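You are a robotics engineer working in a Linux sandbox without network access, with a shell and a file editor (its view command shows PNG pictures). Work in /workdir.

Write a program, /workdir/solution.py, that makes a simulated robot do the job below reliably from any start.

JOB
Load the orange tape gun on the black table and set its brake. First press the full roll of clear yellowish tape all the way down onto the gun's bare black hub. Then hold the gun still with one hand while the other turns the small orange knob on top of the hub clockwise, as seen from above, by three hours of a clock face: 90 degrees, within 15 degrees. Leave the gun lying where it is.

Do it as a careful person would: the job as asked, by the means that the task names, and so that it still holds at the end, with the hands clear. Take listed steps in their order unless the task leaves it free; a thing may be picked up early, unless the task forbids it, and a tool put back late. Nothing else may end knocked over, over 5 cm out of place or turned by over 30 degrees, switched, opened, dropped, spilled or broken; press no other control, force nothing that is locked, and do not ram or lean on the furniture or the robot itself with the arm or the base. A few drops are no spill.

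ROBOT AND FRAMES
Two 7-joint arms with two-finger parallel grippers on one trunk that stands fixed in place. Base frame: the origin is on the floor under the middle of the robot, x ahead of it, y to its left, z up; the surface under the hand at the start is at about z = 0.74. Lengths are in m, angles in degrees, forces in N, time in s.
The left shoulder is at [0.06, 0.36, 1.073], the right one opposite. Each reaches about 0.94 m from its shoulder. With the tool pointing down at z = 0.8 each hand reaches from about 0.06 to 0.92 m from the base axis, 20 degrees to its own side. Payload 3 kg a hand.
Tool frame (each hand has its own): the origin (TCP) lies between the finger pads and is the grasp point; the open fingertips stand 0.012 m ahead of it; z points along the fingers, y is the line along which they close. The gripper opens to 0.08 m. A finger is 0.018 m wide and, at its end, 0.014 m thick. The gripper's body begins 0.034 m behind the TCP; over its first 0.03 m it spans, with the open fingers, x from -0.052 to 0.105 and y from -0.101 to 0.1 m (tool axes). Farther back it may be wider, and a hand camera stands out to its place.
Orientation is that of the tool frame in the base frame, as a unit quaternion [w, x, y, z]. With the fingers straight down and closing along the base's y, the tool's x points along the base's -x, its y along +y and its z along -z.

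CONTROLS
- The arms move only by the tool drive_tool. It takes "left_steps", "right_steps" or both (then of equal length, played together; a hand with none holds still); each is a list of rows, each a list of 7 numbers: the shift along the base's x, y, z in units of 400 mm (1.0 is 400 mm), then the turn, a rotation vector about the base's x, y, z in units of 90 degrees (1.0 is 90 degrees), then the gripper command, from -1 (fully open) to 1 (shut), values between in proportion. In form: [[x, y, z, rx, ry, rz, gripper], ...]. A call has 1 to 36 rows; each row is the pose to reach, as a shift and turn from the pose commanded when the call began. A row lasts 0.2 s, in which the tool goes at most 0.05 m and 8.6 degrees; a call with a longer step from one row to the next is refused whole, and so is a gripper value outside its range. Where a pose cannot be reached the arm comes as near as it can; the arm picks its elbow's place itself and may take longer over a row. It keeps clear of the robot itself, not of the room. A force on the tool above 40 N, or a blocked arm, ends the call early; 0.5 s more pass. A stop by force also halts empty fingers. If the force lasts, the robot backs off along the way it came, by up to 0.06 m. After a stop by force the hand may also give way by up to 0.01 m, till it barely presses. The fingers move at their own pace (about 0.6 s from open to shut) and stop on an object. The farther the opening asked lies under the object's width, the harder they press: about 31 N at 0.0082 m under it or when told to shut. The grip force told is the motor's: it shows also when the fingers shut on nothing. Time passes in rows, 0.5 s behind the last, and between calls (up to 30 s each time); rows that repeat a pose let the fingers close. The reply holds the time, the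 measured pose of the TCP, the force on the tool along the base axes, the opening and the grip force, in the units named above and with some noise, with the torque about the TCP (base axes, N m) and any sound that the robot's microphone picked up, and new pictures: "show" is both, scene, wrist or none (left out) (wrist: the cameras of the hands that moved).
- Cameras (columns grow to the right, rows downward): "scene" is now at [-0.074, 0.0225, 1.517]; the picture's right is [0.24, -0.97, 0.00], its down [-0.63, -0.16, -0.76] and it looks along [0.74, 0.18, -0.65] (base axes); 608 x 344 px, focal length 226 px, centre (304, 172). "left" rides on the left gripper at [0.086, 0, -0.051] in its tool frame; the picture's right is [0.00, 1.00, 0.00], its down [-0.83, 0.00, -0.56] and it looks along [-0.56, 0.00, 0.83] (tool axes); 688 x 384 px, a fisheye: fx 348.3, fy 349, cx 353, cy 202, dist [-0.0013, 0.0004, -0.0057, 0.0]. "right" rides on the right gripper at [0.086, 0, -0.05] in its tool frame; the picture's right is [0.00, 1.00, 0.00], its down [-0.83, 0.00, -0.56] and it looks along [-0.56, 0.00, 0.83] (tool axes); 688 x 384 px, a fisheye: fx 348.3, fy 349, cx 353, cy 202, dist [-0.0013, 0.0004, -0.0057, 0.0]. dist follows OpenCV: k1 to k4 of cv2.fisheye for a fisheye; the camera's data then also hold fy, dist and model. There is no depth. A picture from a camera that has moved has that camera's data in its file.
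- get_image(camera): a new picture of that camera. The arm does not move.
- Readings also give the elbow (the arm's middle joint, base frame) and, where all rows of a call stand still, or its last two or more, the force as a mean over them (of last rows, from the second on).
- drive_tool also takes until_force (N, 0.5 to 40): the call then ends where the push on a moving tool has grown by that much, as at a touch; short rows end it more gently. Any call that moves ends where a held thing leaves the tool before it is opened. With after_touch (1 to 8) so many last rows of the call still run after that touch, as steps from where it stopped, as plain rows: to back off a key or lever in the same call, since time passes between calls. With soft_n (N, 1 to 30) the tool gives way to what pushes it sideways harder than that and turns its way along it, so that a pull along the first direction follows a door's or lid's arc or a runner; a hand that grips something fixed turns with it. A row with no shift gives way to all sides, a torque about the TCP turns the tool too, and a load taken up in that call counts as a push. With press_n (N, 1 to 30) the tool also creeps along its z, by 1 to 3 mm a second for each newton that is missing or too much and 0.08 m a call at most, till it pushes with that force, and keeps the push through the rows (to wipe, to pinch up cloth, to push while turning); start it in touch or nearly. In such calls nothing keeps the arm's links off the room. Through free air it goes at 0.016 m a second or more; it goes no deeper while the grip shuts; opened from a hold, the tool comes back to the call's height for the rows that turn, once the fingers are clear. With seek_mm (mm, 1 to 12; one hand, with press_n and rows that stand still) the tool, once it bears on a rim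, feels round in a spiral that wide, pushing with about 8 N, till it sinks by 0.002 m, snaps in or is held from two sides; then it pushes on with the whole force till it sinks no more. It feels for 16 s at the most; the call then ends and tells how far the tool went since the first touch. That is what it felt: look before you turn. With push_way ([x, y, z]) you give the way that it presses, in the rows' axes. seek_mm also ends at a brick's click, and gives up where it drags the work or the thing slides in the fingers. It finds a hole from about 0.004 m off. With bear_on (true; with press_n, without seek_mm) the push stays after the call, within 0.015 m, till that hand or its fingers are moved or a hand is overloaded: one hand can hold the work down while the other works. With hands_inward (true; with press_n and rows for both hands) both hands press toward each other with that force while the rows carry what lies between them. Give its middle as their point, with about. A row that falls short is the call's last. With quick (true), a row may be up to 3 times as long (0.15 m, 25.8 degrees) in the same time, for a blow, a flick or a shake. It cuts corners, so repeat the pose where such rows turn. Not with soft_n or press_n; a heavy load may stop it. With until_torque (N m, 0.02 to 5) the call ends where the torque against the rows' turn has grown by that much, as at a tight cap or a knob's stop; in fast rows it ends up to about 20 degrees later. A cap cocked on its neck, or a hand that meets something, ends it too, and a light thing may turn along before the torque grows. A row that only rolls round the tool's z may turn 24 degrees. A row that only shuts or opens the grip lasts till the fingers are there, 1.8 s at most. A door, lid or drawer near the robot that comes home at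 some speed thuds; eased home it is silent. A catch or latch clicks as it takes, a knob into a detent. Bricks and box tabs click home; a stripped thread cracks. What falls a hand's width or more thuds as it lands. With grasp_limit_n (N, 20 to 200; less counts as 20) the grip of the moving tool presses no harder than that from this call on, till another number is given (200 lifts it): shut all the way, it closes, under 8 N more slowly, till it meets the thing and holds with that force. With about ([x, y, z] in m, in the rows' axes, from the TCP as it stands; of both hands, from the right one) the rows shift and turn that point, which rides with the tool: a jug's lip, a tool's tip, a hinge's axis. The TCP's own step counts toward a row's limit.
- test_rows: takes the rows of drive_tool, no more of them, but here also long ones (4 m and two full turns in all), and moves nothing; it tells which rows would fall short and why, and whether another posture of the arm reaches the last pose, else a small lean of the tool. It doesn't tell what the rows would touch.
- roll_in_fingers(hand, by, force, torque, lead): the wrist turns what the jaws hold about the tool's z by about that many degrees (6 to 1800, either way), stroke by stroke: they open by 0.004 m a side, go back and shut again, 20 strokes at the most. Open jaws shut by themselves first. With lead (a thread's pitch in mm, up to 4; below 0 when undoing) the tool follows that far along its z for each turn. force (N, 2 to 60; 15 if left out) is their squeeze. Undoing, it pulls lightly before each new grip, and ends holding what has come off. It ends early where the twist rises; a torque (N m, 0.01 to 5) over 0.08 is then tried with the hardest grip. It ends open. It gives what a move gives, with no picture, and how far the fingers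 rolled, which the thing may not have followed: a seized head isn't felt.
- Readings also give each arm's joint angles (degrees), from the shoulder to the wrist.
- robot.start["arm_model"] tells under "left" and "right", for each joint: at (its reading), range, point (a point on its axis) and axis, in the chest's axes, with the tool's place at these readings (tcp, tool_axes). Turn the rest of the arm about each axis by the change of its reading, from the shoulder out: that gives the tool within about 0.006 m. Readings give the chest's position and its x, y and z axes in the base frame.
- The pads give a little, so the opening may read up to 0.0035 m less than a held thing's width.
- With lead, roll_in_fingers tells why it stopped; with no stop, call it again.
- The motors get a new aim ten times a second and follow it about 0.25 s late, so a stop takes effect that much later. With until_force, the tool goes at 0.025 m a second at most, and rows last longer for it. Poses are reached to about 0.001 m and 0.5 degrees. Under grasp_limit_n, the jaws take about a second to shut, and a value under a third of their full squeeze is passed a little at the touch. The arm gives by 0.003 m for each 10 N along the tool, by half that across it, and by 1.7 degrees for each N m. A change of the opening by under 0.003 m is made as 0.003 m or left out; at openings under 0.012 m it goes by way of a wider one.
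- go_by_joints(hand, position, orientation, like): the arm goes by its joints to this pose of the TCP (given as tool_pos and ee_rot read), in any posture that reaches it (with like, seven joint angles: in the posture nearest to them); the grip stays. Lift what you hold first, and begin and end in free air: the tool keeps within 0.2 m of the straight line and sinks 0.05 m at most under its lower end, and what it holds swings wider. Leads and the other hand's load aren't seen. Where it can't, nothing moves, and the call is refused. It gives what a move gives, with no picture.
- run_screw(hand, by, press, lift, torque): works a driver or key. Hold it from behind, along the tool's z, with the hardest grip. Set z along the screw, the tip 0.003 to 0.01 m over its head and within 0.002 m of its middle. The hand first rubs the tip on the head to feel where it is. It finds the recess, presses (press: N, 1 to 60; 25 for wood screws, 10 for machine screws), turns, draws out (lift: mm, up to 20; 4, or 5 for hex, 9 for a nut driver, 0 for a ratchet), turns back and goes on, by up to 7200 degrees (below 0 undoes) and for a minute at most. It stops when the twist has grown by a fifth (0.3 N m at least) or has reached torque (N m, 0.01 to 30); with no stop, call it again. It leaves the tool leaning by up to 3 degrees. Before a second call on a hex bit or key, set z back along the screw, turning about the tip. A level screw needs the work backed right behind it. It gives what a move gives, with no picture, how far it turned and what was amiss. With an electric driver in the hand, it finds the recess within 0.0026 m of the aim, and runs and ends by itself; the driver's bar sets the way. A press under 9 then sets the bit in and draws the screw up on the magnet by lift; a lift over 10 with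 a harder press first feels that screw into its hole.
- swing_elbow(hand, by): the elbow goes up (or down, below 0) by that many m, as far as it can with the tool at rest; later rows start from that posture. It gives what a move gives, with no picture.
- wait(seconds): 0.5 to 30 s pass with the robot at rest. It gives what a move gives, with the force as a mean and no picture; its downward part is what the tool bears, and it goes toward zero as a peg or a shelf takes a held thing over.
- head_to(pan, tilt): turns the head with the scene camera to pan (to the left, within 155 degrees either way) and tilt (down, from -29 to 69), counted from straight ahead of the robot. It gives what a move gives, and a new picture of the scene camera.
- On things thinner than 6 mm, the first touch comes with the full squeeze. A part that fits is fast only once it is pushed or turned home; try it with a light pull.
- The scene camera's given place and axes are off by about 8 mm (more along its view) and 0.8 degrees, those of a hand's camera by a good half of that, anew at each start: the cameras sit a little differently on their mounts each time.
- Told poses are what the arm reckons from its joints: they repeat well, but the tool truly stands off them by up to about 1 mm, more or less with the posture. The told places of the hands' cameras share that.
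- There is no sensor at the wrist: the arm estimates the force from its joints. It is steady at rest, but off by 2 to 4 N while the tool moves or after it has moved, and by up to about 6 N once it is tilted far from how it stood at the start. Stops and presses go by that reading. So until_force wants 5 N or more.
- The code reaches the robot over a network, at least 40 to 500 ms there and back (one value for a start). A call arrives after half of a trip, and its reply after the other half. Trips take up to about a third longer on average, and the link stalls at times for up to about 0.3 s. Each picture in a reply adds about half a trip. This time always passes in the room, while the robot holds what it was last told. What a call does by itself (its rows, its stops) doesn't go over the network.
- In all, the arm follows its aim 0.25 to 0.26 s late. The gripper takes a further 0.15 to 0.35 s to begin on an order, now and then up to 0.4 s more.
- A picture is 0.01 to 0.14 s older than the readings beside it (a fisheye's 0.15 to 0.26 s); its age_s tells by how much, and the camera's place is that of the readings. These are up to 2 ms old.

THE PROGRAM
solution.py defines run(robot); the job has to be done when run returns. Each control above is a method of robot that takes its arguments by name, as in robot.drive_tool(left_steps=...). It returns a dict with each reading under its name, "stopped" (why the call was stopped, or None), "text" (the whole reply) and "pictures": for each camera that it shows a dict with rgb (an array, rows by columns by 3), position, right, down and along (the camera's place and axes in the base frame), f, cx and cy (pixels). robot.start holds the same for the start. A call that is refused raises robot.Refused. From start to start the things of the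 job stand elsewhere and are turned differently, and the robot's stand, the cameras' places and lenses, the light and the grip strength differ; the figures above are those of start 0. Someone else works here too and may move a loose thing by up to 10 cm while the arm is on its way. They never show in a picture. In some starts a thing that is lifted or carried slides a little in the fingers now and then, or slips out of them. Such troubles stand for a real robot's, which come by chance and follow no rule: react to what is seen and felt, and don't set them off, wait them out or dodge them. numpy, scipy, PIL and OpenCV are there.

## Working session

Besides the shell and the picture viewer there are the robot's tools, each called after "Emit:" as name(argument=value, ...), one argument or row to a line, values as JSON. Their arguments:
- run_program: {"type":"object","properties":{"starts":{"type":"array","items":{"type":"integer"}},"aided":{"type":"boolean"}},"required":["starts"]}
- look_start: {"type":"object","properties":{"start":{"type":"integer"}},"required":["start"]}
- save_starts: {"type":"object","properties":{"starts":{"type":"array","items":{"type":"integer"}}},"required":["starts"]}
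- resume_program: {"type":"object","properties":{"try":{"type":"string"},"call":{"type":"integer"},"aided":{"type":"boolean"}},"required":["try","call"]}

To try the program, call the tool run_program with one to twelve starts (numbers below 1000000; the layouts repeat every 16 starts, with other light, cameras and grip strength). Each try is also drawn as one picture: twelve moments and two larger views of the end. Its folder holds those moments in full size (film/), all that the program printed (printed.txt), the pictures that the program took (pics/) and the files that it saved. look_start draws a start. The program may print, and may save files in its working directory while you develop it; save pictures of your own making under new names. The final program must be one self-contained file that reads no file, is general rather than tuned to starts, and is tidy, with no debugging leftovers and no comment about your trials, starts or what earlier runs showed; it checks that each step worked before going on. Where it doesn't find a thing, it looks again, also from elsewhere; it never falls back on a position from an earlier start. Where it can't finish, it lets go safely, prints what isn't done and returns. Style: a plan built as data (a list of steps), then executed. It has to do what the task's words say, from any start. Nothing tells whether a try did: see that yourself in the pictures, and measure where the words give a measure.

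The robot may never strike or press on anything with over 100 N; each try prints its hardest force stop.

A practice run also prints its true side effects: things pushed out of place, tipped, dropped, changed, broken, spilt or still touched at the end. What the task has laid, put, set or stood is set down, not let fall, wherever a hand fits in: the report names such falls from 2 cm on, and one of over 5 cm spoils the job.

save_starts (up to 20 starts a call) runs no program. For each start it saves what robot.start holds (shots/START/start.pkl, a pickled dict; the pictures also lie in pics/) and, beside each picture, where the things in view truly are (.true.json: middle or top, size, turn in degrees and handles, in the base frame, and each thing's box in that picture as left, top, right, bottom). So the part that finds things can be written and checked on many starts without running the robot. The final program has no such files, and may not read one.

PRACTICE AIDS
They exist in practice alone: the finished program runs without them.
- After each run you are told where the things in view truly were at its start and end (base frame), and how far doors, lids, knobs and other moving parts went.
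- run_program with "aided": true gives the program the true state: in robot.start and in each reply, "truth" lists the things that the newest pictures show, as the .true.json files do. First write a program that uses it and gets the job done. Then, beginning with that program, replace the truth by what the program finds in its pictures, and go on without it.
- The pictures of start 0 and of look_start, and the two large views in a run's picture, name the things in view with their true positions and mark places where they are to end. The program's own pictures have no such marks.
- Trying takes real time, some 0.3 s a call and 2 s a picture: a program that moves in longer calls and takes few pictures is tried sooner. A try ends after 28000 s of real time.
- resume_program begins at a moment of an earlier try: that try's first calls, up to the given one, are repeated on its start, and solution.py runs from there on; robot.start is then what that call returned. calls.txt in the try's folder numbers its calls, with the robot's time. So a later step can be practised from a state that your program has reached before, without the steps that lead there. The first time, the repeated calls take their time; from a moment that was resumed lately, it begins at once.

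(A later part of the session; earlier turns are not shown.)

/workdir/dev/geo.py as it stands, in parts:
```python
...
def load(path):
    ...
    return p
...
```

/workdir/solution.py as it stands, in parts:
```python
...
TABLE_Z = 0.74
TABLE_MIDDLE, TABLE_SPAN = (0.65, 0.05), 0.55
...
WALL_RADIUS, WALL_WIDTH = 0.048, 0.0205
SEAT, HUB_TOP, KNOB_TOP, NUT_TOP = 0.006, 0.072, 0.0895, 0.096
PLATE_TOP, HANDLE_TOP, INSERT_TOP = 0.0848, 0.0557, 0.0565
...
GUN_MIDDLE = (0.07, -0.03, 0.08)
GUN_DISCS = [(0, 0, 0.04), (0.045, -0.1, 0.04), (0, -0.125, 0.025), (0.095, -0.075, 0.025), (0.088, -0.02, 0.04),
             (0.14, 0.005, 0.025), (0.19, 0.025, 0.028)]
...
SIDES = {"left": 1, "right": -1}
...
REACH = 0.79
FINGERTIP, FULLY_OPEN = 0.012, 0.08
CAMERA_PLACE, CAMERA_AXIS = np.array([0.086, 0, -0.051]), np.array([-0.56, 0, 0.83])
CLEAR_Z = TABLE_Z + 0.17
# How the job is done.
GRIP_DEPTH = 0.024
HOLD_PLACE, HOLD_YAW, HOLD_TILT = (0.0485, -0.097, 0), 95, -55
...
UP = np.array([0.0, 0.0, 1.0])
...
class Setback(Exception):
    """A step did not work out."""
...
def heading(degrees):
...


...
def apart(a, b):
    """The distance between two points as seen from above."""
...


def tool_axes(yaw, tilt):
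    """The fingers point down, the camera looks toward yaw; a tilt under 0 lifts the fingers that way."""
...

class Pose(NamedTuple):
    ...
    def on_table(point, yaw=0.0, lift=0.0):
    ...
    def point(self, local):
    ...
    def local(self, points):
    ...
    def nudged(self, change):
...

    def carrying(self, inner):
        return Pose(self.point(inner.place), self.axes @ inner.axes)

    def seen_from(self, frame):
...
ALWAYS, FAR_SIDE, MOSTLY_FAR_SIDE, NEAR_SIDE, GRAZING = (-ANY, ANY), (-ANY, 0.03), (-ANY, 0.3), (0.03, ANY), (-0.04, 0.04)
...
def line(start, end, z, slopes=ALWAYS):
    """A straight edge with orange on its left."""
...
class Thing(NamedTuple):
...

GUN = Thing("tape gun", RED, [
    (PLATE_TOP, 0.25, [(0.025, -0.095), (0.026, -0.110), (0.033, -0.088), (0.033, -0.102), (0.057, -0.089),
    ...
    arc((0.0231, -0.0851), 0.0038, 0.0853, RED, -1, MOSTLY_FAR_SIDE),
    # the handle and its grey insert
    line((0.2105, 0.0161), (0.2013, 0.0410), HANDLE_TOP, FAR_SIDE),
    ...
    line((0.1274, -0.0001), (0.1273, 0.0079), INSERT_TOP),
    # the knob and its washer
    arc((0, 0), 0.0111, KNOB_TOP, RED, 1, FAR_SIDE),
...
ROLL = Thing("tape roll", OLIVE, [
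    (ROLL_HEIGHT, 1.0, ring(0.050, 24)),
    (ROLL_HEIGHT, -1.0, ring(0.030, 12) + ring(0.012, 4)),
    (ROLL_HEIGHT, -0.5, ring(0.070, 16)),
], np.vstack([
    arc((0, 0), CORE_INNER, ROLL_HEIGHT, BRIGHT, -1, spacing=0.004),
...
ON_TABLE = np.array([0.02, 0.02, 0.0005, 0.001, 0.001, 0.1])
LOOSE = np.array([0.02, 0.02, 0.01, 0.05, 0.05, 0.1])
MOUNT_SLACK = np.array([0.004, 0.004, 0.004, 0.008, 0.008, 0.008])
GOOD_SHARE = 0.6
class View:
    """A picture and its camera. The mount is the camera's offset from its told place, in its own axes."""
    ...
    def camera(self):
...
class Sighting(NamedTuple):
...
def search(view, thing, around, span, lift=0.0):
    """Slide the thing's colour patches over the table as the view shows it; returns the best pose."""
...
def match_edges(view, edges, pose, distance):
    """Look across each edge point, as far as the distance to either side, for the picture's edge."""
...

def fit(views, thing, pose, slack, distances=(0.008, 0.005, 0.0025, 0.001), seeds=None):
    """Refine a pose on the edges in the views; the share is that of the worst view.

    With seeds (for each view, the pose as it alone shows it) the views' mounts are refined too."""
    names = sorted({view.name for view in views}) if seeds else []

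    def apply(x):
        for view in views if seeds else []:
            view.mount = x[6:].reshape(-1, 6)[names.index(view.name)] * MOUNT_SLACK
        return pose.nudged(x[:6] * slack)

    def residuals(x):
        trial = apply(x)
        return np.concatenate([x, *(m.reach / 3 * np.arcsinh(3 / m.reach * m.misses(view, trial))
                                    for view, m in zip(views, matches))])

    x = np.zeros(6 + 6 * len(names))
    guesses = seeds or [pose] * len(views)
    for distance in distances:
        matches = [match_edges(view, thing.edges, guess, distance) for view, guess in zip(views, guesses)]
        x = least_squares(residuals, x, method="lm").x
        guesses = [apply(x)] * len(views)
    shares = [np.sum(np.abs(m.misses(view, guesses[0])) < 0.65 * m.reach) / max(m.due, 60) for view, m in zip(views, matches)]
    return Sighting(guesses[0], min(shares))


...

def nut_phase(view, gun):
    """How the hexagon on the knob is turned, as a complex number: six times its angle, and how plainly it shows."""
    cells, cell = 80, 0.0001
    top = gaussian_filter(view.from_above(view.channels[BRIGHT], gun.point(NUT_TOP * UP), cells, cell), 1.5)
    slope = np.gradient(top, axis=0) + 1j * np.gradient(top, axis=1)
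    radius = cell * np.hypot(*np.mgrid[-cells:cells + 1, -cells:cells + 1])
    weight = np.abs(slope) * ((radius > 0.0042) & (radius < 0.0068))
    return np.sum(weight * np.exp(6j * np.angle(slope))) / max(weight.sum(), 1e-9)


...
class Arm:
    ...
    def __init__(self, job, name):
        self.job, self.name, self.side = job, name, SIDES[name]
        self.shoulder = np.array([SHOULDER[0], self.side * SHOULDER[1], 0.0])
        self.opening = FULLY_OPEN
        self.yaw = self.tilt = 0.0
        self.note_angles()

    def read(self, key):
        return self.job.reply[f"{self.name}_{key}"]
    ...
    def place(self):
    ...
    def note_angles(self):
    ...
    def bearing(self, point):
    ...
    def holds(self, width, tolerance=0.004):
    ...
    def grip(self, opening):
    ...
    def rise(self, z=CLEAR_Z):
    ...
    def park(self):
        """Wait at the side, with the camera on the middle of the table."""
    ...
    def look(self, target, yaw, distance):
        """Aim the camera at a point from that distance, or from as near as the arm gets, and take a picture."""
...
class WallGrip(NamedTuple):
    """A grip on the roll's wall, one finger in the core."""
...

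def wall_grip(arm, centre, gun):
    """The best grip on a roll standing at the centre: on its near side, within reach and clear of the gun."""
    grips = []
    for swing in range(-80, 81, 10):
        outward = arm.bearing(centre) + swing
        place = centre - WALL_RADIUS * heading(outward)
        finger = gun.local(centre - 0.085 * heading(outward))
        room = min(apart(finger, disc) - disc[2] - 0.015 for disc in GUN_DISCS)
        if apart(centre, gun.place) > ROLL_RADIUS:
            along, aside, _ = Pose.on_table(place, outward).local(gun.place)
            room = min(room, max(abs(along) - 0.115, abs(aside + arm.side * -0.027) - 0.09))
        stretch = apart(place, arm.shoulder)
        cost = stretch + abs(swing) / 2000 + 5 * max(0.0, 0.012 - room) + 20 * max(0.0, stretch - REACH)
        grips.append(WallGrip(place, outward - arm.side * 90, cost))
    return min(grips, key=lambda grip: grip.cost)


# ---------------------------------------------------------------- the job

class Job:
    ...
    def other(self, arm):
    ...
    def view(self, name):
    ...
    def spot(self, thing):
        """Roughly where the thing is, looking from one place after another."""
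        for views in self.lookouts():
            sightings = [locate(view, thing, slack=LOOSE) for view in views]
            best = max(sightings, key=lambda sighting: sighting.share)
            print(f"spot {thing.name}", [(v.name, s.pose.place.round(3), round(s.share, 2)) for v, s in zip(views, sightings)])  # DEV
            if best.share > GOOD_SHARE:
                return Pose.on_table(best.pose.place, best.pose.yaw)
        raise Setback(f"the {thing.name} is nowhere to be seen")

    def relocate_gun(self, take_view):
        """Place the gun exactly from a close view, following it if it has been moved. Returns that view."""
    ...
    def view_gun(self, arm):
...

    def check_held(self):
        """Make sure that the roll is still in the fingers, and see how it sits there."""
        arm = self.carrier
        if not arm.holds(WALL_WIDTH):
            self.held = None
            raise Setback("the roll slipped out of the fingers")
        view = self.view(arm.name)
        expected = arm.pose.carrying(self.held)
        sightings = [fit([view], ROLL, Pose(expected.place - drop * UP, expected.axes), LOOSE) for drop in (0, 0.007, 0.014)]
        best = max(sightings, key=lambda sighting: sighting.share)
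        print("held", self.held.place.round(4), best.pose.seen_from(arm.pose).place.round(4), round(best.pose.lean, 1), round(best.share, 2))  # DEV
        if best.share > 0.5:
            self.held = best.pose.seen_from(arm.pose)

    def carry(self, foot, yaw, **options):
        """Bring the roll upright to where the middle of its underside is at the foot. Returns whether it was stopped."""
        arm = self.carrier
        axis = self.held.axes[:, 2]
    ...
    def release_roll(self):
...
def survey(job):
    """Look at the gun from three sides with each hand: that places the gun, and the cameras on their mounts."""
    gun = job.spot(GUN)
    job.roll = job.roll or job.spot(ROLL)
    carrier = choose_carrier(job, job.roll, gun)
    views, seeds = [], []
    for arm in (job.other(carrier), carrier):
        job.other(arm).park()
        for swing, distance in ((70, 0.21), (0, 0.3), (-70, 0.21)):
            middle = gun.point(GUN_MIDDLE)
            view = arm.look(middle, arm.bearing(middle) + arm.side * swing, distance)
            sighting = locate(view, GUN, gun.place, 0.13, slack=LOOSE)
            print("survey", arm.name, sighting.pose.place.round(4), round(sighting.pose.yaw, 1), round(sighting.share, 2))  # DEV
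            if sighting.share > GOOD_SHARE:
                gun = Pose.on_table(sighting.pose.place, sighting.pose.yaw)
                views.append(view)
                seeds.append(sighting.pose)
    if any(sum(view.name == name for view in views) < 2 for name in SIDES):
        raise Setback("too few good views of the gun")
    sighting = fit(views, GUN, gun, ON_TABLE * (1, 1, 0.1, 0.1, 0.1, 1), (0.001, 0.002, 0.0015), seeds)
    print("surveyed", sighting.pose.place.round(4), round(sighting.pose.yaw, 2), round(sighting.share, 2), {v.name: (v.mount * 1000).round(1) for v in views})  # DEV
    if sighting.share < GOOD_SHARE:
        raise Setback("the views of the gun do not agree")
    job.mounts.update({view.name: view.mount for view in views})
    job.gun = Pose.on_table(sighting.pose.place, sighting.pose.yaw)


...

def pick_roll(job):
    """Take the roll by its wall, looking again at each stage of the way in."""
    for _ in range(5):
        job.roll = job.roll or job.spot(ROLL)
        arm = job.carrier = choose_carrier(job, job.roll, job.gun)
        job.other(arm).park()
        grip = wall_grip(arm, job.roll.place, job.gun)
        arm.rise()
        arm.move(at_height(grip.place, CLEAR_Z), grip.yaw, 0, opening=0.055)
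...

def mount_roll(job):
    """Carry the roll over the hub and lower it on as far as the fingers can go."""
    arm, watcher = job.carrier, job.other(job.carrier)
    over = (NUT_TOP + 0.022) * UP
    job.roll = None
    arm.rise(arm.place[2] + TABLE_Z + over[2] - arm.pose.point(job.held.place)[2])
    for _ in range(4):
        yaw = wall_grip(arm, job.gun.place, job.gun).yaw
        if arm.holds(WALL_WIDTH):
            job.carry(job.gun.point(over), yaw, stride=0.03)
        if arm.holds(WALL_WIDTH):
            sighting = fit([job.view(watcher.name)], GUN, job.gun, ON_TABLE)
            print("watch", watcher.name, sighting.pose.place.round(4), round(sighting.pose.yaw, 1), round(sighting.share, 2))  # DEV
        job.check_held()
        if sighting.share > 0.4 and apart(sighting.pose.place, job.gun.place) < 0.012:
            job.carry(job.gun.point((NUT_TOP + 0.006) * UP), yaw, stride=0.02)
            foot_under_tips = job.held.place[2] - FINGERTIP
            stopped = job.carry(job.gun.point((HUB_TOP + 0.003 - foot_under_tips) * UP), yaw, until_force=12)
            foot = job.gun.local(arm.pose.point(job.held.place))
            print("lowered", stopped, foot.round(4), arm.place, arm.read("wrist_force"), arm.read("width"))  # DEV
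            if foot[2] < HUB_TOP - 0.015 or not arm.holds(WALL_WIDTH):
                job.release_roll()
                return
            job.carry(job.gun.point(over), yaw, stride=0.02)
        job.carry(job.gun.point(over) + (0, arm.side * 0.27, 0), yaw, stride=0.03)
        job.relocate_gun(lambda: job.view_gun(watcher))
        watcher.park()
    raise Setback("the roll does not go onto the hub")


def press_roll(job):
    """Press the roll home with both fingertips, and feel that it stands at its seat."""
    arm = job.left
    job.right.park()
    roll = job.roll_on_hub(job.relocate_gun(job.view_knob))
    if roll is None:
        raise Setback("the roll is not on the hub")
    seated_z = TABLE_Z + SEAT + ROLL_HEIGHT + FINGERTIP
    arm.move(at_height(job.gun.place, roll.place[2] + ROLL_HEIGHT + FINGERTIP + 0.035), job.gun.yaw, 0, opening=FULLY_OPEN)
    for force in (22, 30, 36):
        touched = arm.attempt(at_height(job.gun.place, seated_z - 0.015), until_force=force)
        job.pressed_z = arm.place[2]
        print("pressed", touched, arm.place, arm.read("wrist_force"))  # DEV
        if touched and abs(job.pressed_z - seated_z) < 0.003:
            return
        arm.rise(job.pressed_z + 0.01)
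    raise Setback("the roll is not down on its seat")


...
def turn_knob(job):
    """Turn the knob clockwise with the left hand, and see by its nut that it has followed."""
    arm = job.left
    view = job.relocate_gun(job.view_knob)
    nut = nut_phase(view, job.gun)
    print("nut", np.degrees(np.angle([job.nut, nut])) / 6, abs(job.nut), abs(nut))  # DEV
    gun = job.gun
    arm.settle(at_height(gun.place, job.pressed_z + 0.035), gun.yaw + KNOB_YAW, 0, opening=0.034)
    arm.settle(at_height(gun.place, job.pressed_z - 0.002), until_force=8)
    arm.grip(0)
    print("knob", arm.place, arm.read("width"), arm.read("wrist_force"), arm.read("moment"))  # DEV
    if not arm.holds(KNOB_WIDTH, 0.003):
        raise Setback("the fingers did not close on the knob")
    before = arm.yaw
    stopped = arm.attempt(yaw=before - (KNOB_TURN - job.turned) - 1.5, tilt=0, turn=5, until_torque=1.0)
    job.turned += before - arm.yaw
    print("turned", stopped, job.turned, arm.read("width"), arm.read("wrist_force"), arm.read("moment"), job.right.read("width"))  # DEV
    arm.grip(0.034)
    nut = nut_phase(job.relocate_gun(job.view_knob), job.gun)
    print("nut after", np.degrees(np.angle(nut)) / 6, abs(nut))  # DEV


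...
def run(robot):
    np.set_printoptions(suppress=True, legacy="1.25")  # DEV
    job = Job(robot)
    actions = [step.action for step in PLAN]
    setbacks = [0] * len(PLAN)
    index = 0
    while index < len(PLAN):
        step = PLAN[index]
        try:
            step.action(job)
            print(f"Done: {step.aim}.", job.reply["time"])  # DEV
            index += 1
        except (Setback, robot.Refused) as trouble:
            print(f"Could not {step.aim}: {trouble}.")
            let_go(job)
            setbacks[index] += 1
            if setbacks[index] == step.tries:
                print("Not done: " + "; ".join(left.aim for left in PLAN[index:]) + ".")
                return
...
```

View /workdir/dev/m1.png

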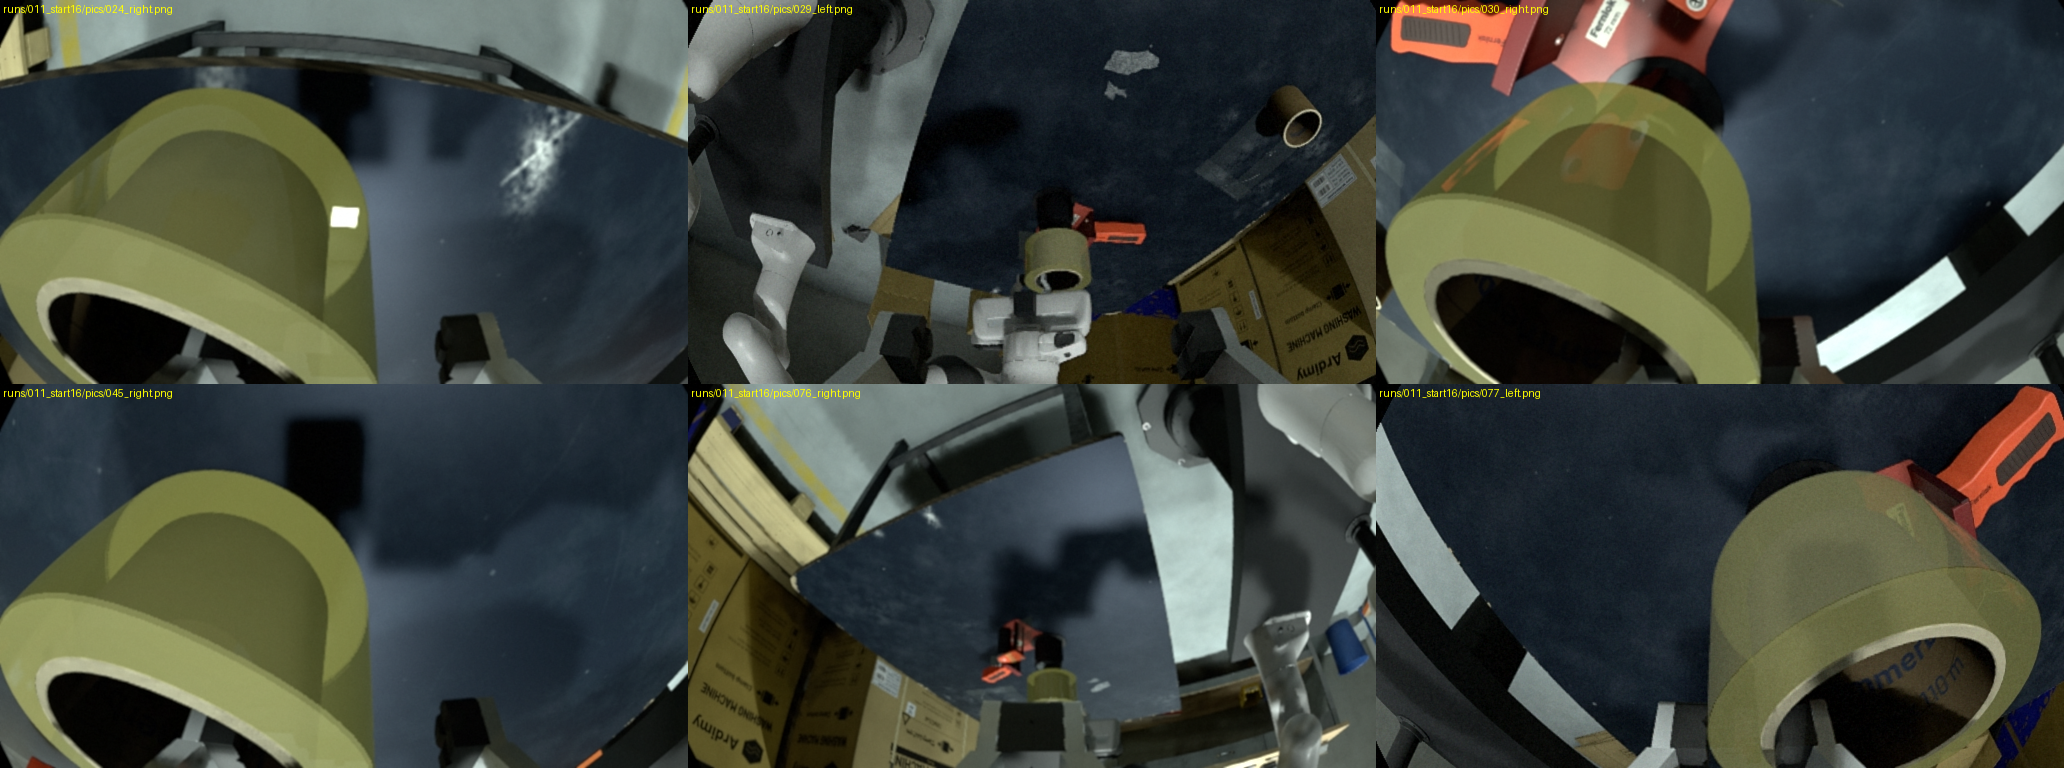

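```bash
cd /workdir; python3 - <<'E'
s=open('solution.py').read()
a=s.index('def fit(views'); b=s.index('def nut_phase')
s=s[:a]+'''def fit(view, thing, pose, slack, distances=(0.008, 0.005, 0.0025, 0.001)):
    """Refine a pose on the edges in the view, looking for them ever nearer."""
    def residuals(x):
        soft = matches.reach / 3
        return np.concatenate([x, soft * np.arcsinh(matches.misses(view, pose.nudged(x * slack)) / soft)])

    x = np.zeros(6)
    for distance in distances:
        matches = match_edges(view, thing.edges, pose.nudged(x * slack), distance)
        x = least_squares(residuals, x, method="lm").x
    pose = pose.nudged(x * slack)
    return Sighting(pose, np.sum(np.abs(matches.misses(view, pose)) < 1.3) / max(matches.due, 50))


def locate(view, thing, around=TABLE_MIDDLE, span=TABLE_SPAN, lift=0.0, slack=ON_TABLE):
    """Find a thing that rests level, at the given lift over the table."""
    return fit(view, thing, search(view, thing, around, span, lift), slack, (0.01, 0.008, 0.005, 0.0025, 0.001, 0.001))


def calibrate(sightings, gun):
    """Find the mounts of the hand cameras, and the gun's pose, that bring (view, pose of the gun) pairs to agree.

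    Returns the mounts, that pose and the largest disagreement left."""
    def unpack(x):
        return dict(zip(SIDES, x[3:].reshape(2, 6) * MOUNT_SLACK)), gun.nudged(np.array([x[0], x[1], 0, 0, 0, x[2]]) / 100)

    def misses(x):
        mounts, pose = unpack(x)
        return np.ravel([view.told.nudged(mounts[view.name]).point(marks) - pose.point(GUN_MARKS) for view, marks in seen])

    seen = [(view, view.camera.local(pose.point(GUN_MARKS))) for view, pose in sightings]
    x = least_squares(lambda x: np.concatenate([misses(x) / 0.0007, x[3:]]), np.zeros(15)).x
    return (*unpack(x), np.abs(misses(x)).max())


'''+s[b:]
s=s.replace("GUN_DISCS = [","GUN_MARKS = [(0, 0, KNOB_TOP), (0.045, -0.1, PLATE_TOP), (0.16, 0.015, INSERT_TOP)]\nGUN_DISCS = [")
import re
s=re.sub(r"fit\(\[(view|job\.view\(\w+\.name\))\]",r"fit(\1",s)
open('solution.py','w').write(s)
E
cat > dev/t_cal.py <<'E'
import sys,glob; sys.path.insert(0,'.'); sys.path.insert(0,'dev')
import numpy as np, solution as S
from geo import load
from scipy.spatial.transform import Rotation
np.set_printoptions(suppress=True,precision=1,linewidth=150)
def tool(v):
    # tool pose from the told camera pose
    C=S.Pose(np.array([0.086,0,-0.0505]),np.array([[0,1,0],[-0.829,0,-0.559],[-0.559,0,0.829]]).T)
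    return v.told.carrying(S.Pose(np.zeros(3),np.eye(3)).seen_from(C))
for run,hub,roll,rp,hp in [('011_start16',(0.6471,0.1221),(0.812,-0.285),['020_right','024_right'],[('030_right',-1),('077_left',1)]),('011_start23',(0.7471,0.1221),(0.674,-0.091),['020_left','023_left'],[])]:
    fs=sorted(glob.glob(f'runs/{run}/pics/*.png'))[3:9]
    true=S.Pose.on_table(hub,0); sg=[]
    for f in fs:
        n=f.split('_')[-1][:-4]; v=S.View(n,load(f),np.zeros(6))
        sg.append((v,S.locate(v,S.GUN,true.place,0.05,slack=S.LOOSE).pose))
    m,g,e=S.calibrate(sg,true); print({k:v*1000 for k,v in m.items()},g.place*1000,round(g.yaw,2),round(e*1000,2))
    for f in sorted(glob.glob(f'runs/{run}/pics/*.png'))[9:11]:
        n=f.split('_')[-1][:-4]; v=S.View(n,load(f),m[n]); s=S.locate(v,S.ROLL,roll,0.03); print(f[-14:],s.pose.place*1000,round(s.share,2),roll)
    for f,sd in hp:
        n=f[4:]; v=S.View(n,load(f'runs/{run}/pics/{f}'),m[n]); T=tool(v)
        for d in (0.06,0.07):
            s=S.fit(v,S.ROLL,S.Pose(T.point((0,sd*0.048,d)),np.eye(3)),S.LOOSE); print(f,s.pose.seen_from(T).place*1000,round(s.pose.lean,1),round(s.share,2))
E
python3 dev/t_cal.py
```

```text
{'left': array([-3.3, -3.1, -4.6, -2.3,  2.3,  6. ]), 'right': array([ 2.8, -0.3,  4.1, -3.8, -1.2,  2.4])} [646.9 122.3 740. ] -0.39 1.17
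/020_right.png [ 810.7 -285.   739.9] 0.99 (0.812, -0.285)
/024_right.png [ 811.  -284.7  739.5] 0.99 (0.812, -0.285)
030_right [ -0.5 -46.9  65.7] 0.7 0.95
030_right [ -0.5 -47.   65.7] 0.7 0.95
077_left [14.2 38.5 54. ] 2.4 0.12
077_left [ 0.5 47.5 73.9] 0.2 0.89
{'left': array([ 0.4, -1.2,  5.6, -4.8,  0.2, -3.5]), 'right': array([-0.9,  3.4,  0.6, -7.6,  7.1,  0.6])} [747.  121.7 740. ] -0.41 0.65
s/021_left.png [673.7 -91.5 740.6] 0.99 (0.674, -0.091)
s/025_left.png [674.  -91.2 740.8] 0.86 (0.674, -0.091)
```

```bash
cd /workdir; python3 - <<'E'
s=open('solution.py').read()
def sub(a,b,new,incl=False):
    global s
    i=s.index(a); j=s.index(b,i)
    s=s[:i]+new+s[j:]
# handle edges on their own
sub('    # the handle and its grey insert','    # the knob and its washer','    HANDLE_EDGES,\n')
s=s.replace('GUN = Thing("tape gun"','''HANDLE_EDGES = np.vstack([
    # the outline, then the grey insert
    line((0.2105, 0.0161), (0.2013, 0.0410), HANDLE_TOP, FAR_SIDE),
    line((0.1901, 0.0418), (0.1421, 0.0251), HANDLE_TOP, FAR_SIDE),
    line((0.1338, 0.0224), (0.1121, 0.0108), HANDLE_TOP, FAR_SIDE),
    line((0.1340, 0.0115), (0.1880, 0.0324), INSERT_TOP),
    line((0.1915, 0.0297), (0.1949, 0.0208), INSERT_TOP),
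    line((0.1930, 0.0156), (0.1368, -0.0038), INSERT_TOP),
    line((0.1274, -0.0001), (0.1273, 0.0079), INSERT_TOP),
])

GUN = Thing("tape gun"''')
s=s.replace('def fit(view, thing, pose,','def fit(view, edges, pose,').replace('match_edges(view, thing.edges, pose.nudged','match_edges(view, edges, pose.nudged')
s=s.replace('fit(view, thing, search(','fit(view, thing.edges, search(').replace('fit(view, GUN,','fit(view, GUN.edges,').replace('fit(view, ROLL,','fit(view, ROLL.edges,').replace('name), ROLL, roll,','name), ROLL.edges, roll,')
s=s.replace('GRIP_DEPTH = 0.024','GRIP_DEPTH = 0.037')
s=s.replace('CAMERA_PLACE, CAMERA_AXIS =','HAND_DISCS = [(0, -0.08, 0.03), (0, -0.04, 0.03), (0, 0.04, 0.03), (0, 0.08, 0.03), (0.05, 0, 0.025), (0.086, 0, 0.03)]\nCAMERA_PLACE, CAMERA_AXIS =')
sub('def wall_grip','# ---------------------------------------------------------------- the job','''def wall_grip(arm, centre, gun):
    """The best grip on a roll standing at the centre: on its near side, within reach and clear of the gun."""
    grips = []
    for swing in range(-80, 81, 10):
        outward = arm.bearing(centre) + swing
        yaw = outward - arm.side * 90
        tool = Pose(centre - WALL_RADIUS * heading(outward), tool_axes(yaw, 0))
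        room = min(apart(tool.point((x, y, 0)), gun.point((u, v, 0))) - own - theirs
                   for x, y, own in HAND_DISCS for u, v, theirs in GUN_DISCS)
        stretch = apart(tool.place, arm.shoulder)
        cost = stretch + abs(swing) / 2000 + 5 * max(0.0, 0.005 - room) + 20 * max(0.0, stretch - REACH)
        grips.append(WallGrip(tool.place, yaw, cost))
    return min(grips, key=lambda grip: grip.cost)


''')
sub('    def check_held','    def carry','''    def check_held(self):
        """Make sure that the roll is still in the fingers, and see how it sits there. Returns the view."""
        arm = self.carrier
        if not arm.holds(WALL_WIDTH):
            self.held = None
            raise Setback("the roll slipped out of the fingers")
        view = self.view(arm.name)
        expected = arm.pose.carrying(self.held)
        for drop in np.arange(0, GRIP_DEPTH, 0.007):
            sighting = fit(view, ROLL.edges, Pose(expected.place - drop * UP, expected.axes), LOOSE)
            if sighting.share > 0.7:
                print("held", self.held.place.round(4), sighting.pose.seen_from(arm.pose).place.round(4), round(sighting.pose.lean, 1), round(sighting.share, 2))  # DEV
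                self.held = sighting.pose.seen_from(arm.pose)
                break
        return view

''')
sub('    views, seeds = [], []','def pick_roll','''    sightings = []
    for arm in (job.other(carrier), carrier):
        job.other(arm).park()
        for swing, distance in ((70, 0.21), (0, 0.3), (-70, 0.21)):
            middle = gun.point(GUN_MIDDLE)
            view = arm.look(middle, arm.bearing(middle) + arm.side * swing, distance)
            sighting = locate(view, GUN, gun.place, 0.13, slack=LOOSE)
            if sighting.share > GOOD_SHARE:
                gun = Pose.on_table(sighting.pose.place, sighting.pose.yaw)
                sightings.append((view, sighting.pose))
    if any(sum(view.name == name for view, _ in sightings) < 2 for name in SIDES):
        raise Setback("too few good views of the gun")
    mounts, job.gun, disagreement = calibrate(sightings, gun)
    print("surveyed", len(sightings), job.gun.place.round(4), round(job.gun.yaw, 2), round(disagreement, 4))  # DEV
    if disagreement > 0.003:
        raise Setback("the views of the gun do not agree")
    job.mounts.update(mounts)


def choose_carrier(job, roll, gun):
    """The hand that has the less trouble with both the roll and the hub."""
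    def trouble(arm):
        stretch = apart(gun.point((-WALL_RADIUS, 0, 0)), arm.shoulder)
        return max(wall_grip(arm, roll.place, gun).cost, stretch + 20 * max(0.0, stretch - REACH))

    return min((job.left, job.right), key=trouble)


''')
sub('def mount_roll','def press_roll','''def mount_roll(job):
    """Carry the roll over the hub and lower it on as far as the fingers can go."""
    arm, helper = job.carrier, job.other(job.carrier)
    over = (NUT_TOP + 0.022) * UP
    job.roll = None
    arm.rise(arm.place[2] + TABLE_Z + over[2] - arm.pose.point(job.held.place)[2])
    for _ in range(4):
        yaw = job.gun.yaw + 8 - arm.side * 90
        if arm.holds(WALL_WIDTH):
            job.carry(job.gun.point(over), yaw, stride=0.03)
        handle = fit(job.check_held(), HANDLE_EDGES, job.gun, ON_TABLE, (0.004, 0.002, 0.001))
        print("handle", arm.name, (job.gun.local(handle.pose.point(GUN_MARKS[2])) - GUN_MARKS[2]).round(4), round(handle.share, 2))  # DEV
        if handle.share > GOOD_SHARE and apart(handle.pose.point(GUN_MARKS[2]), job.gun.point(GUN_MARKS[2])) < 0.005:
            job.carry(job.gun.point((HUB_TOP + 0.012) * UP), yaw, until_force=12)
            foot_under_tips = job.held.place[2] - FINGERTIP
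            job.carry(job.gun.point((HUB_TOP + 0.003 - foot_under_tips) * UP), yaw, until_force=12)
            foot = job.gun.local(arm.pose.point(job.held.place))
            print("lowered", foot.round(4), arm.place, arm.read("wrist_force"), arm.read("width"))  # DEV
            if foot[2] < HUB_TOP - 0.015 or not arm.holds(WALL_WIDTH):
                job.release_roll()
                return
            job.carry(job.gun.point(over), yaw, stride=0.02)
        job.carry(job.gun.point(over) + (0, arm.side * 0.27, 0), yaw, stride=0.03)
        job.relocate_gun(lambda: job.view_gun(helper))
        helper.park()
    raise Setback("the roll does not go onto the hub")


''')
s=s.replace('''        self.note_angles()
        return bool(''','''        self.note_angles()
        if self.job.reply["stopped"] and "as was asked" not in self.job.reply["stopped"]: print("STOP", self.name, self.job.reply["time"], self.place, self.job.reply["stopped"][:90])  # DEV
        return bool(''')
s=s.replace('''            print(f"Done: {step.aim}.", job.reply["time"])  # DEV\n''','')
s=s.replace('''            print(f"spot {thing.name}", [(v.name, s.pose.place.round(3), round(s.share, 2)) for v, s in zip(views, sightings)])  # DEV''','''            if self.gun or best.share < 0.8: print(f"spot {thing.name}", best.pose.place.round(3), round(best.pose.lean), [round(s.share, 2) for s in sightings])  # DEV''')
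s=s.replace("- 1.5, tilt=0","- 0.5, tilt=0")
open('solution.py','w').write(s)
E
python3 -c "import solution"; grep -n "fit(" solution.py
```

```text
308:def fit(view, edges, pose, slack, distances=(0.008, 0.005, 0.0025, 0.001)):
324:    return fit(view, thing.edges, search(view, thing, around, span, lift), slack, (0.01, 0.008, 0.005, 0.0025, 0.001, 0.001))
532:            sighting = fit(view, GUN.edges, self.gun, ON_TABLE, (0.004, 0.002, 0.001))
574:            sighting = fit(view, ROLL.edges, Pose(expected.place - drop * UP, expected.axes), LOOSE)
649:    sighting = fit(job.view(arm.name), ROLL.edges, roll, ON_TABLE, (0.004, 0.002, 0.001))
670:        handle = fit(job.check_held(), HANDLE_EDGES, job.gun, ON_TABLE, (0.004, 0.002, 0.001))
```

Emit:
run_program(
  starts=[16,23,19,30],
)

```text
start 16: the program ran to its end; ended at 151 s after 69 calls; force stops 0; side effects: none; picture: runs/012_start16/film.png
truly, at the start (base frame, m): clear tape roll middle [0.812, -0.285, 0.776], turned -54.0 degrees; orange tape gun hub top [0.647, 0.122, 0.746], turned -90.0 degrees; orange tape gun middle [0.737, 0.084, 0.782], turned -90.0 degrees; orange gun brake knob middle [0.647, 0.122, 0.823], turned to 0.0 degrees (shut 0.0, open 180.0); orange gun hub spring middle [0.665, 0.153, 0.778], slid to -0.0 (shut 0.0, open 0.004); orange gun hub middle [0.647, 0.121, 0.777], turned to -0.0 degrees (shut 0.0, open 360.0)
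truly, at the end (base frame, m): clear tape roll middle [0.643, 0.119, 0.782], turned -43.0 degrees; orange tape gun middle [0.735, 0.084, 0.782], turned -87.0 degrees; orange gun brake knob middle [0.643, 0.118, 0.823], turned to 90.3 degrees (shut 0.0, open 180.0)
truly, parts that move: orange gun brake knob turns from 0 (shut) to 180 (open) degrees: 0 at the start, 0 to 90.3 on the way, 90.3 at the end; orange gun hub spring slides from 0 (shut) to 4 (open) mm: -0 at the start, -0 to 2.6 on the way, 1.6 at the end; orange gun hub turns from 0 (shut) to 360 (open) degrees: -0 at the start, -1.9 to -0 on the way, -0.6 at the end; orange gun tape guide turns from 0 (shut) to 38 (open) degrees: -0.2 at the start, -0.2 to -0.2 on the way, -0.2 at the end; orange gun roller turns from 0 (shut) to 360 (open) degrees: -0 at the start, -0 to 0.1 on the way, 0 at the end; orange gun wiper turns from -20 (shut) to 50 (open) degrees: 0 at the start, 0 to 0 on the way, 0 at the end; eighth clear tape length turns from 0 (shut) to 140 (open) degrees: 0 at the start, 0 to 0 on the way, 0 at the end; clear tape end turns from 0 (shut) to 140 (open) degrees: 0 at the start, 0 to 0 on the way, 0 at the end
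surveyed 6 [0.6469 0.1223 0.74  ] -0.36 0.0012
roll right [ 0.8108 -0.2853  0.7399] 0.99
roll low [ 0.811  -0.2849  0.7398] 0.92 [ 0.7632 -0.2894  0.787 ]
held [ 0.0004 -0.0478  0.0473] [-0.0003 -0.0463  0.0516] 0.6 0.95
handle right [-0.0012 -0.0008 -0.0005] 0.96
lowered [-0.0001  0.0005  0.06  ] [0.6005 0.1168 0.8513] [0.7, -0.4, -3.6] 0.0205
gun left [0.6398 0.1191 0.7401] 2.13 1.0
held [-0.0003 -0.0463  0.0516] [-0.0006 -0.0463  0.0557] 0.9 0.97
handle right [-0.0019 -0.0011 -0.0006] 0.95
lowered [ 0.     -0.      0.0312] [0.5941 0.1106 0.8267] [0.0, 0.1, 2.3] 0.0205
gun left [0.6416 0.1188 0.7406] 2.24 0.99
on hub [0.642  0.1187 0.7475] 0.8 0.98
pressed True [0.6424 0.1191 0.8306] [0.3, 1.0, 3.0]
gun left [0.6424 0.1185 0.7404] 2.23 0.99
pinch 0.8382 [ 0.00009482  0.00002165 -0.0036    ]
pinched 0.0585 25.0 [-1.5, 2.5, 1.9]
gun left [0.643  0.1184 0.7403] 2.54 0.91
nut [-28.37265  -27.598822] 0.47783557 0.51179665
knob [0.6431 0.1176 0.8294] 0.0224 [-1.1, -1.5, 1.2] [-0.1, 0.05, 0.02]
turned False 90.64235641869739 0.0224 [-0.6, -0.8, 1.5] [0.01, -0.04, -0.05] 0.0585
gun left [0.6436 0.1187 0.7402] 2.16 0.91
nut after 2.1478436 0.477223
The roll is seated and the brake is set.

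start 23: the program ran to its end; ended at 132 s after 59 calls; force stops 0; side effects: none; picture: runs/012_start23/film.png
truly, at the start (base frame, m): clear tape roll middle [0.674, -0.091, 0.776], turned -81.0 degrees; orange tape gun hub top [0.747, 0.122, 0.746], turned -90.0 degrees; orange tape gun middle [0.837, 0.084, 0.782], turned -90.0 degrees; orange gun brake knob middle [0.747, 0.122, 0.823], turned to 0.0 degrees (shut 0.0, open 180.0); clear tape end middle [0.662, -0.035, 0.776], turned to 0.0 degrees (shut 0.0, open 140.0); eighth clear tape length middle [0.684, -0.034, 0.776], turned to 0.0 degrees (shut 0.0, open 140.0); orange gun hub spring middle [0.765, 0.153, 0.778], slid to -0.0 (shut 0.0, open 0.004); orange gun hub middle [0.747, 0.121, 0.777], turned to -0.0 degrees (shut 0.0, open 360.0); orange gun wiper middle [0.746, 0.003, 0.782], turned to 0.0 degrees (shut -20.0, open 50.0)
truly, at the end (base frame, m): clear tape roll middle [0.747, 0.122, 0.782], turned -36.0 degrees; orange tape gun middle [0.837, 0.083, 0.782], turned -90.0 degrees; orange gun brake knob middle [0.747, 0.122, 0.823], turned to 90.1 degrees (shut 0.0, open 180.0)
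truly, parts that move: orange gun brake knob turns from 0 (shut) to 180 (open) degrees: 0 at the start, 0 to 90.1 on the way, 90.1 at the end; clear tape end turns from 0 (shut) to 140 (open) degrees: 0 at the start, 0 to 0 on the way, 0 at the end; eighth clear tape length turns from 0 (shut) to 140 (open) degrees: 0 at the start, 0 to 0 on the way, 0 at the end; orange gun hub spring slides from 0 (shut) to 4 (open) mm: -0 at the start, -0 to 2.4 on the way, 2.2 at the end; orange gun hub turns from 0 (shut) to 360 (open) degrees: -0 at the start, -1 to 0.3 on the way, -0.9 at the end; orange gun wiper turns from -20 (shut) to 50 (open) degrees: 0 at the start, 0 to 0 on the way, -0 at the end; orange gun roller turns from 0 (shut) to 360 (open) degrees: -0 at the start, -0.1 to -0 on the way, -0.1 at the end; orange gun tape guide turns from 0 (shut) to 38 (open) degrees: -0.2 at the start, -0.2 to -0.2 on the way, -0.2 at the end
surveyed 6 [0.7471 0.1218 0.74  ] -0.45 0.0007
roll left [ 0.6739 -0.0915  0.7407] 0.99
roll low [ 0.6742 -0.0914  0.7409] 0.86 [ 0.6357 -0.0631  0.7876]
held [0.0003 0.0477 0.0477] [-0.0013  0.0479  0.0501] 1.0 0.88
handle left [ 0.     -0.0006  0.0001] 1.0
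lowered [ 0.     -0.0007  0.0372] [0.6994 0.1155 0.8272] [0.6, 0.1, -1.3] 0.0206
gun left [0.7462 0.1214 0.74  ] -0.1 0.98
on hub [0.7465 0.1207 0.7473] 1.0 0.97
pressed True [0.7482 0.1208 0.8304] [0.3, 0.5, 2.3]
gun left [0.7463 0.1215 0.7397] -0.09 0.98
pinch 0.8387 [-0.00002559 -0.00032248 -0.0036    ]
pinched 0.0583 30.7 [1.2, -1.6, 3.2]
gun left [0.7464 0.1216 0.7394] -0.03 0.91
nut [-29.784166  29.779482] 0.62288254 0.64852196
knob [0.7462 0.1218 0.828 ] 0.0222 [-0.6, -1.3, 0.7] [-0.04, -0.06, 0.08]
turned False 90.21842434962782 0.0222 [0.7, 0.5, 0.9] [-0.09, -0.1, -0.15] 0.0583
gun left [0.7467 0.1218 0.7398] -0.28 0.91
nut after -0.15385948 0.61611617
The roll is seated and the brake is set.

start 19: the program ran to its end; ended at 125 s after 58 calls; force stops 0; side effects: none; picture: runs/012_start19/film.png
truly, at the start (base frame, m): clear tape roll middle [0.44, 0.019, 0.776], turned -109.0 degrees; orange tape gun hub top [0.647, 0.222, 0.746], turned -90.0 degrees; orange tape gun middle [0.737, 0.184, 0.782], turned -90.0 degrees; orange gun brake knob middle [0.647, 0.222, 0.823], turned to 0.0 degrees (shut 0.0, open 180.0); fourth clear tape length middle [0.488, -0.013, 0.776], turned to 0.0 degrees (shut 0.0, open 140.0); third clear tape length middle [0.473, -0.028, 0.776], turned to 0.0 degrees (shut 0.0, open 140.0); fifth clear tape length middle [0.496, 0.007, 0.776], turned to -0.0 degrees (shut 0.0, open 140.0); second clear tape length middle [0.453, -0.037, 0.776], turned to -0.0 degrees (shut 0.0, open 140.0); first clear tape length middle [0.432, -0.038, 0.776], turned to -0.0 degrees (shut 0.0, open 140.0); orange gun hub middle [0.647, 0.221, 0.777], turned to -0.0 degrees (shut 0.0, open 360.0); orange gun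 wiper middle [0.646, 0.104, 0.782], turned to 0.0 degrees (shut -20.0, open 50.0); orange gun hub spring middle [0.665, 0.253, 0.778], slid to -0.0 (shut 0.0, open 0.004); clear tape end middle [0.456, 0.074, 0.776], turned to 0.0 degrees (shut 0.0, open 140.0); eighth clear tape length middle [0.475, 0.065, 0.776], turned to 0.0 degrees (shut 0.0, open 140.0); orange gun roller middle [0.711, 0.124, 0.782], turned to -0.0 degrees (shut 0.0, open 360.0); orange gun tape guide middle [0.738, 0.142, 0.786], turned to -0.2 degrees (shut 0.0, open 38.0)
truly, at the end (base frame, m): clear tape roll middle [0.648, 0.222, 0.782], turned -59.0 degrees; orange tape gun middle [0.738, 0.184, 0.782], turned -89.0 degrees; orange gun brake knob middle [0.647, 0.221, 0.823], turned to 90.8 degrees (shut 0.0, open 180.0)
truly, parts that move: orange gun brake knob turns from 0 (shut) to 180 (open) degrees: 0 at the start, 0 to 90.8 on the way, 90.8 at the end; fourth clear tape length turns from 0 (shut) to 140 (open) degrees: 0 at the start, 0 to 0 on the way, 0 at the end; third clear tape length turns from 0 (shut) to 140 (open) degrees: 0 at the start, 0 to 0 on the way, 0 at the end; fifth clear tape length turns from 0 (shut) to 140 (open) degrees: -0 at the start, -0 to -0 on the way, 0 at the end; second clear tape length turns from 0 (shut) to 140 (open) degrees: -0 at the start, -0 to -0 on the way, -0 at the end; first clear tape length turns from 0 (shut) to 140 (open) degrees: -0 at the start, -0 to -0 on the way, -0 at the end; orange gun hub turns from 0 (shut) to 360 (open) degrees: -0 at the start, -0.3 to 0.3 on the way, -0.3 at the end; orange gun wiper turns from -20 (shut) to 50 (open) degrees: 0 at the start, 0 to 0 on the way, -0 at the end
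surveyed 6 [0.646  0.2216 0.74  ] -0.18 0.0008
roll left [0.4393 0.0187 0.7409] 0.99
roll low [0.4396 0.0185 0.7412] 0.85 [0.4037 0.0503 0.7868]
held [0.0003 0.0477 0.0469] [-0.0003  0.0469  0.0443] 1.4 0.9
handle left [ 0.0003 -0.0005  0.0002] 0.96
lowered [ 0.0005 -0.0002  0.0434] [0.6001 0.2141 0.8276] [-0.1, 0.0, -3.5] 0.0204
gun left [0.6456 0.2208 0.7402] 0.09 0.98
on hub [0.6454 0.2207 0.7474] 0.9 0.98
pressed True [0.6464 0.2205 0.8306] [-0.8, 0.2, -0.3]
gun left [0.6457 0.2205 0.7405] 0.08 0.98
pinch 0.8387 [ 0.00007833 -0.00008131 -0.0033    ]
pinched 0.0582 42.1 [-1.5, 1.2, 2.9]
gun left [0.6458 0.2206 0.7403] 0.27 0.91
nut [ 29.661367 -29.85985 ] 0.5170886 0.5302332
knob [0.6463 0.2212 0.8288] 0.0221 [2.0, 3.4, 1.1] [-0.2, 0.21, -0.02]
turned False 90.5706393246307 0.0221 [3.6, 1.7, -0.2] [-0.08, -0.03, -0.02] 0.0582
gun left [0.6456 0.2206 0.7404] 0.34 0.91
nut after 0.3703058 0.5482092
The roll is seated and the brake is set.

start 30: the program ran to its end; ended at 120 s after 61 calls; force stops 0; side effects: none; picture: runs/012_start30/film.png
truly, at the start (base frame, m): clear tape roll middle [0.833, -0.32, 0.776], turned -133.0 degrees; orange tape gun hub top [0.647, 0.022, 0.746], turned -90.0 degrees; orange tape gun middle [0.737, -0.016, 0.782], turned -90.0 degrees; orange gun brake knob middle [0.647, 0.022, 0.823], turned to 0.0 degrees (shut 0.0, open 180.0); orange gun hub spring middle [0.665, 0.053, 0.778], slid to -0.0 (shut 0.0, open 0.004); orange gun hub middle [0.647, 0.021, 0.777], turned to -0.0 degrees (shut 0.0, open 360.0); orange gun wiper middle [0.646, -0.097, 0.782], turned to 0.0 degrees (shut -20.0, open 50.0); orange gun roller middle [0.711, -0.076, 0.782], turned to -0.0 degrees (shut 0.0, open 360.0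); orange gun tape guide middle [0.738, -0.058, 0.786], turned to -0.2 degrees (shut 0.0, open 38.0)
truly, at the end (base frame, m): clear tape roll middle [0.647, 0.022, 0.782], turned -134.0 degrees; orange tape gun middle [0.737, -0.016, 0.782], turned -90.0 degrees; orange gun brake knob middle [0.646, 0.021, 0.823], turned to 90.7 degrees (shut 0.0, open 180.0)
truly, parts that move: orange gun brake knob turns from 0 (shut) to 180 (open) degrees: 0 at the start, 0 to 90.7 on the way, 90.7 at the end; orange gun hub spring slides from 0 (shut) to 4 (open) mm: -0 at the start, -0 to 2.5 on the way, 1.6 at the end; orange gun hub turns from 0 (shut) to 360 (open) degrees: -0 at the start, -0 to 0.8 on the way, 0.8 at the end; orange gun wiper turns from -20 (shut) to 50 (open) degrees: 0 at the start, 0 to 0 on the way, 0 at the end; orange gun roller turns from 0 (shut) to 360 (open) degrees: -0 at the start, -0.1 to -0 on the way, -0.1 at the end; orange gun tape guide turns from 0 (shut) to 38 (open) degrees: -0.2 at the start, -0.2 to -0.2 on the way, -0.2 at the end; first clear tape length turns from 0 (shut) to 140 (open) degrees: -0 at the start, -0 to -0 on the way, 0 at the end; second clear tape length turns from 0 (shut) to 140 (open) degrees: -0 at the start, -0 to -0 on the way, 0 at the end
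surveyed 6 [0.6469 0.0217 0.74  ] -0.35 0.0016
roll right [ 0.8322 -0.3218  0.7398] 1.0
roll low [ 0.8323 -0.3212  0.7406] 0.99 [ 0.7842 -0.3236  0.787 ]
held [ 0.0006 -0.0483  0.0474] [ 0.0005 -0.0463  0.051 ] 0.8 0.97
handle right [-0.0001 -0.0013 -0.0004] 0.96
lowered [ 0.0001 -0.0002  0.0366] [0.601  0.016  0.8276] [-0.1, -2.5, 1.7] 0.0205
gun left [0.6475 0.0227 0.7405] -0.09 0.99
on hub [0.6481 0.023  0.7474] 0.5 0.98
pressed True [0.6482 0.023  0.8308] [-1.0, -0.6, 0.2]
gun left [0.6466 0.0225 0.7399] -0.12 0.99
pinch 0.8386 [-0.00030879  0.00043556 -0.0036    ]
pinched 0.0583 24.7 [0.2, -3.9, -1.7]
gun left [0.6465 0.0226 0.7397] -0.18 0.89
nut [ 29.927008 -29.799385] 0.6099936 0.5724192
knob [0.646  0.0218 0.8288] 0.0223 [-1.0, -0.7, 0.2] [0.05, -0.21, 0.05]
turned False 90.46994316651917 0.0223 [3.4, 0.3, 0.1] [-0.04, -0.01, 0.18] 0.0583
gun left [0.646  0.0223 0.7398] -0.06 0.91
nut after -0.63642573 0.5699842
The roll is seated and the brake is set.
```

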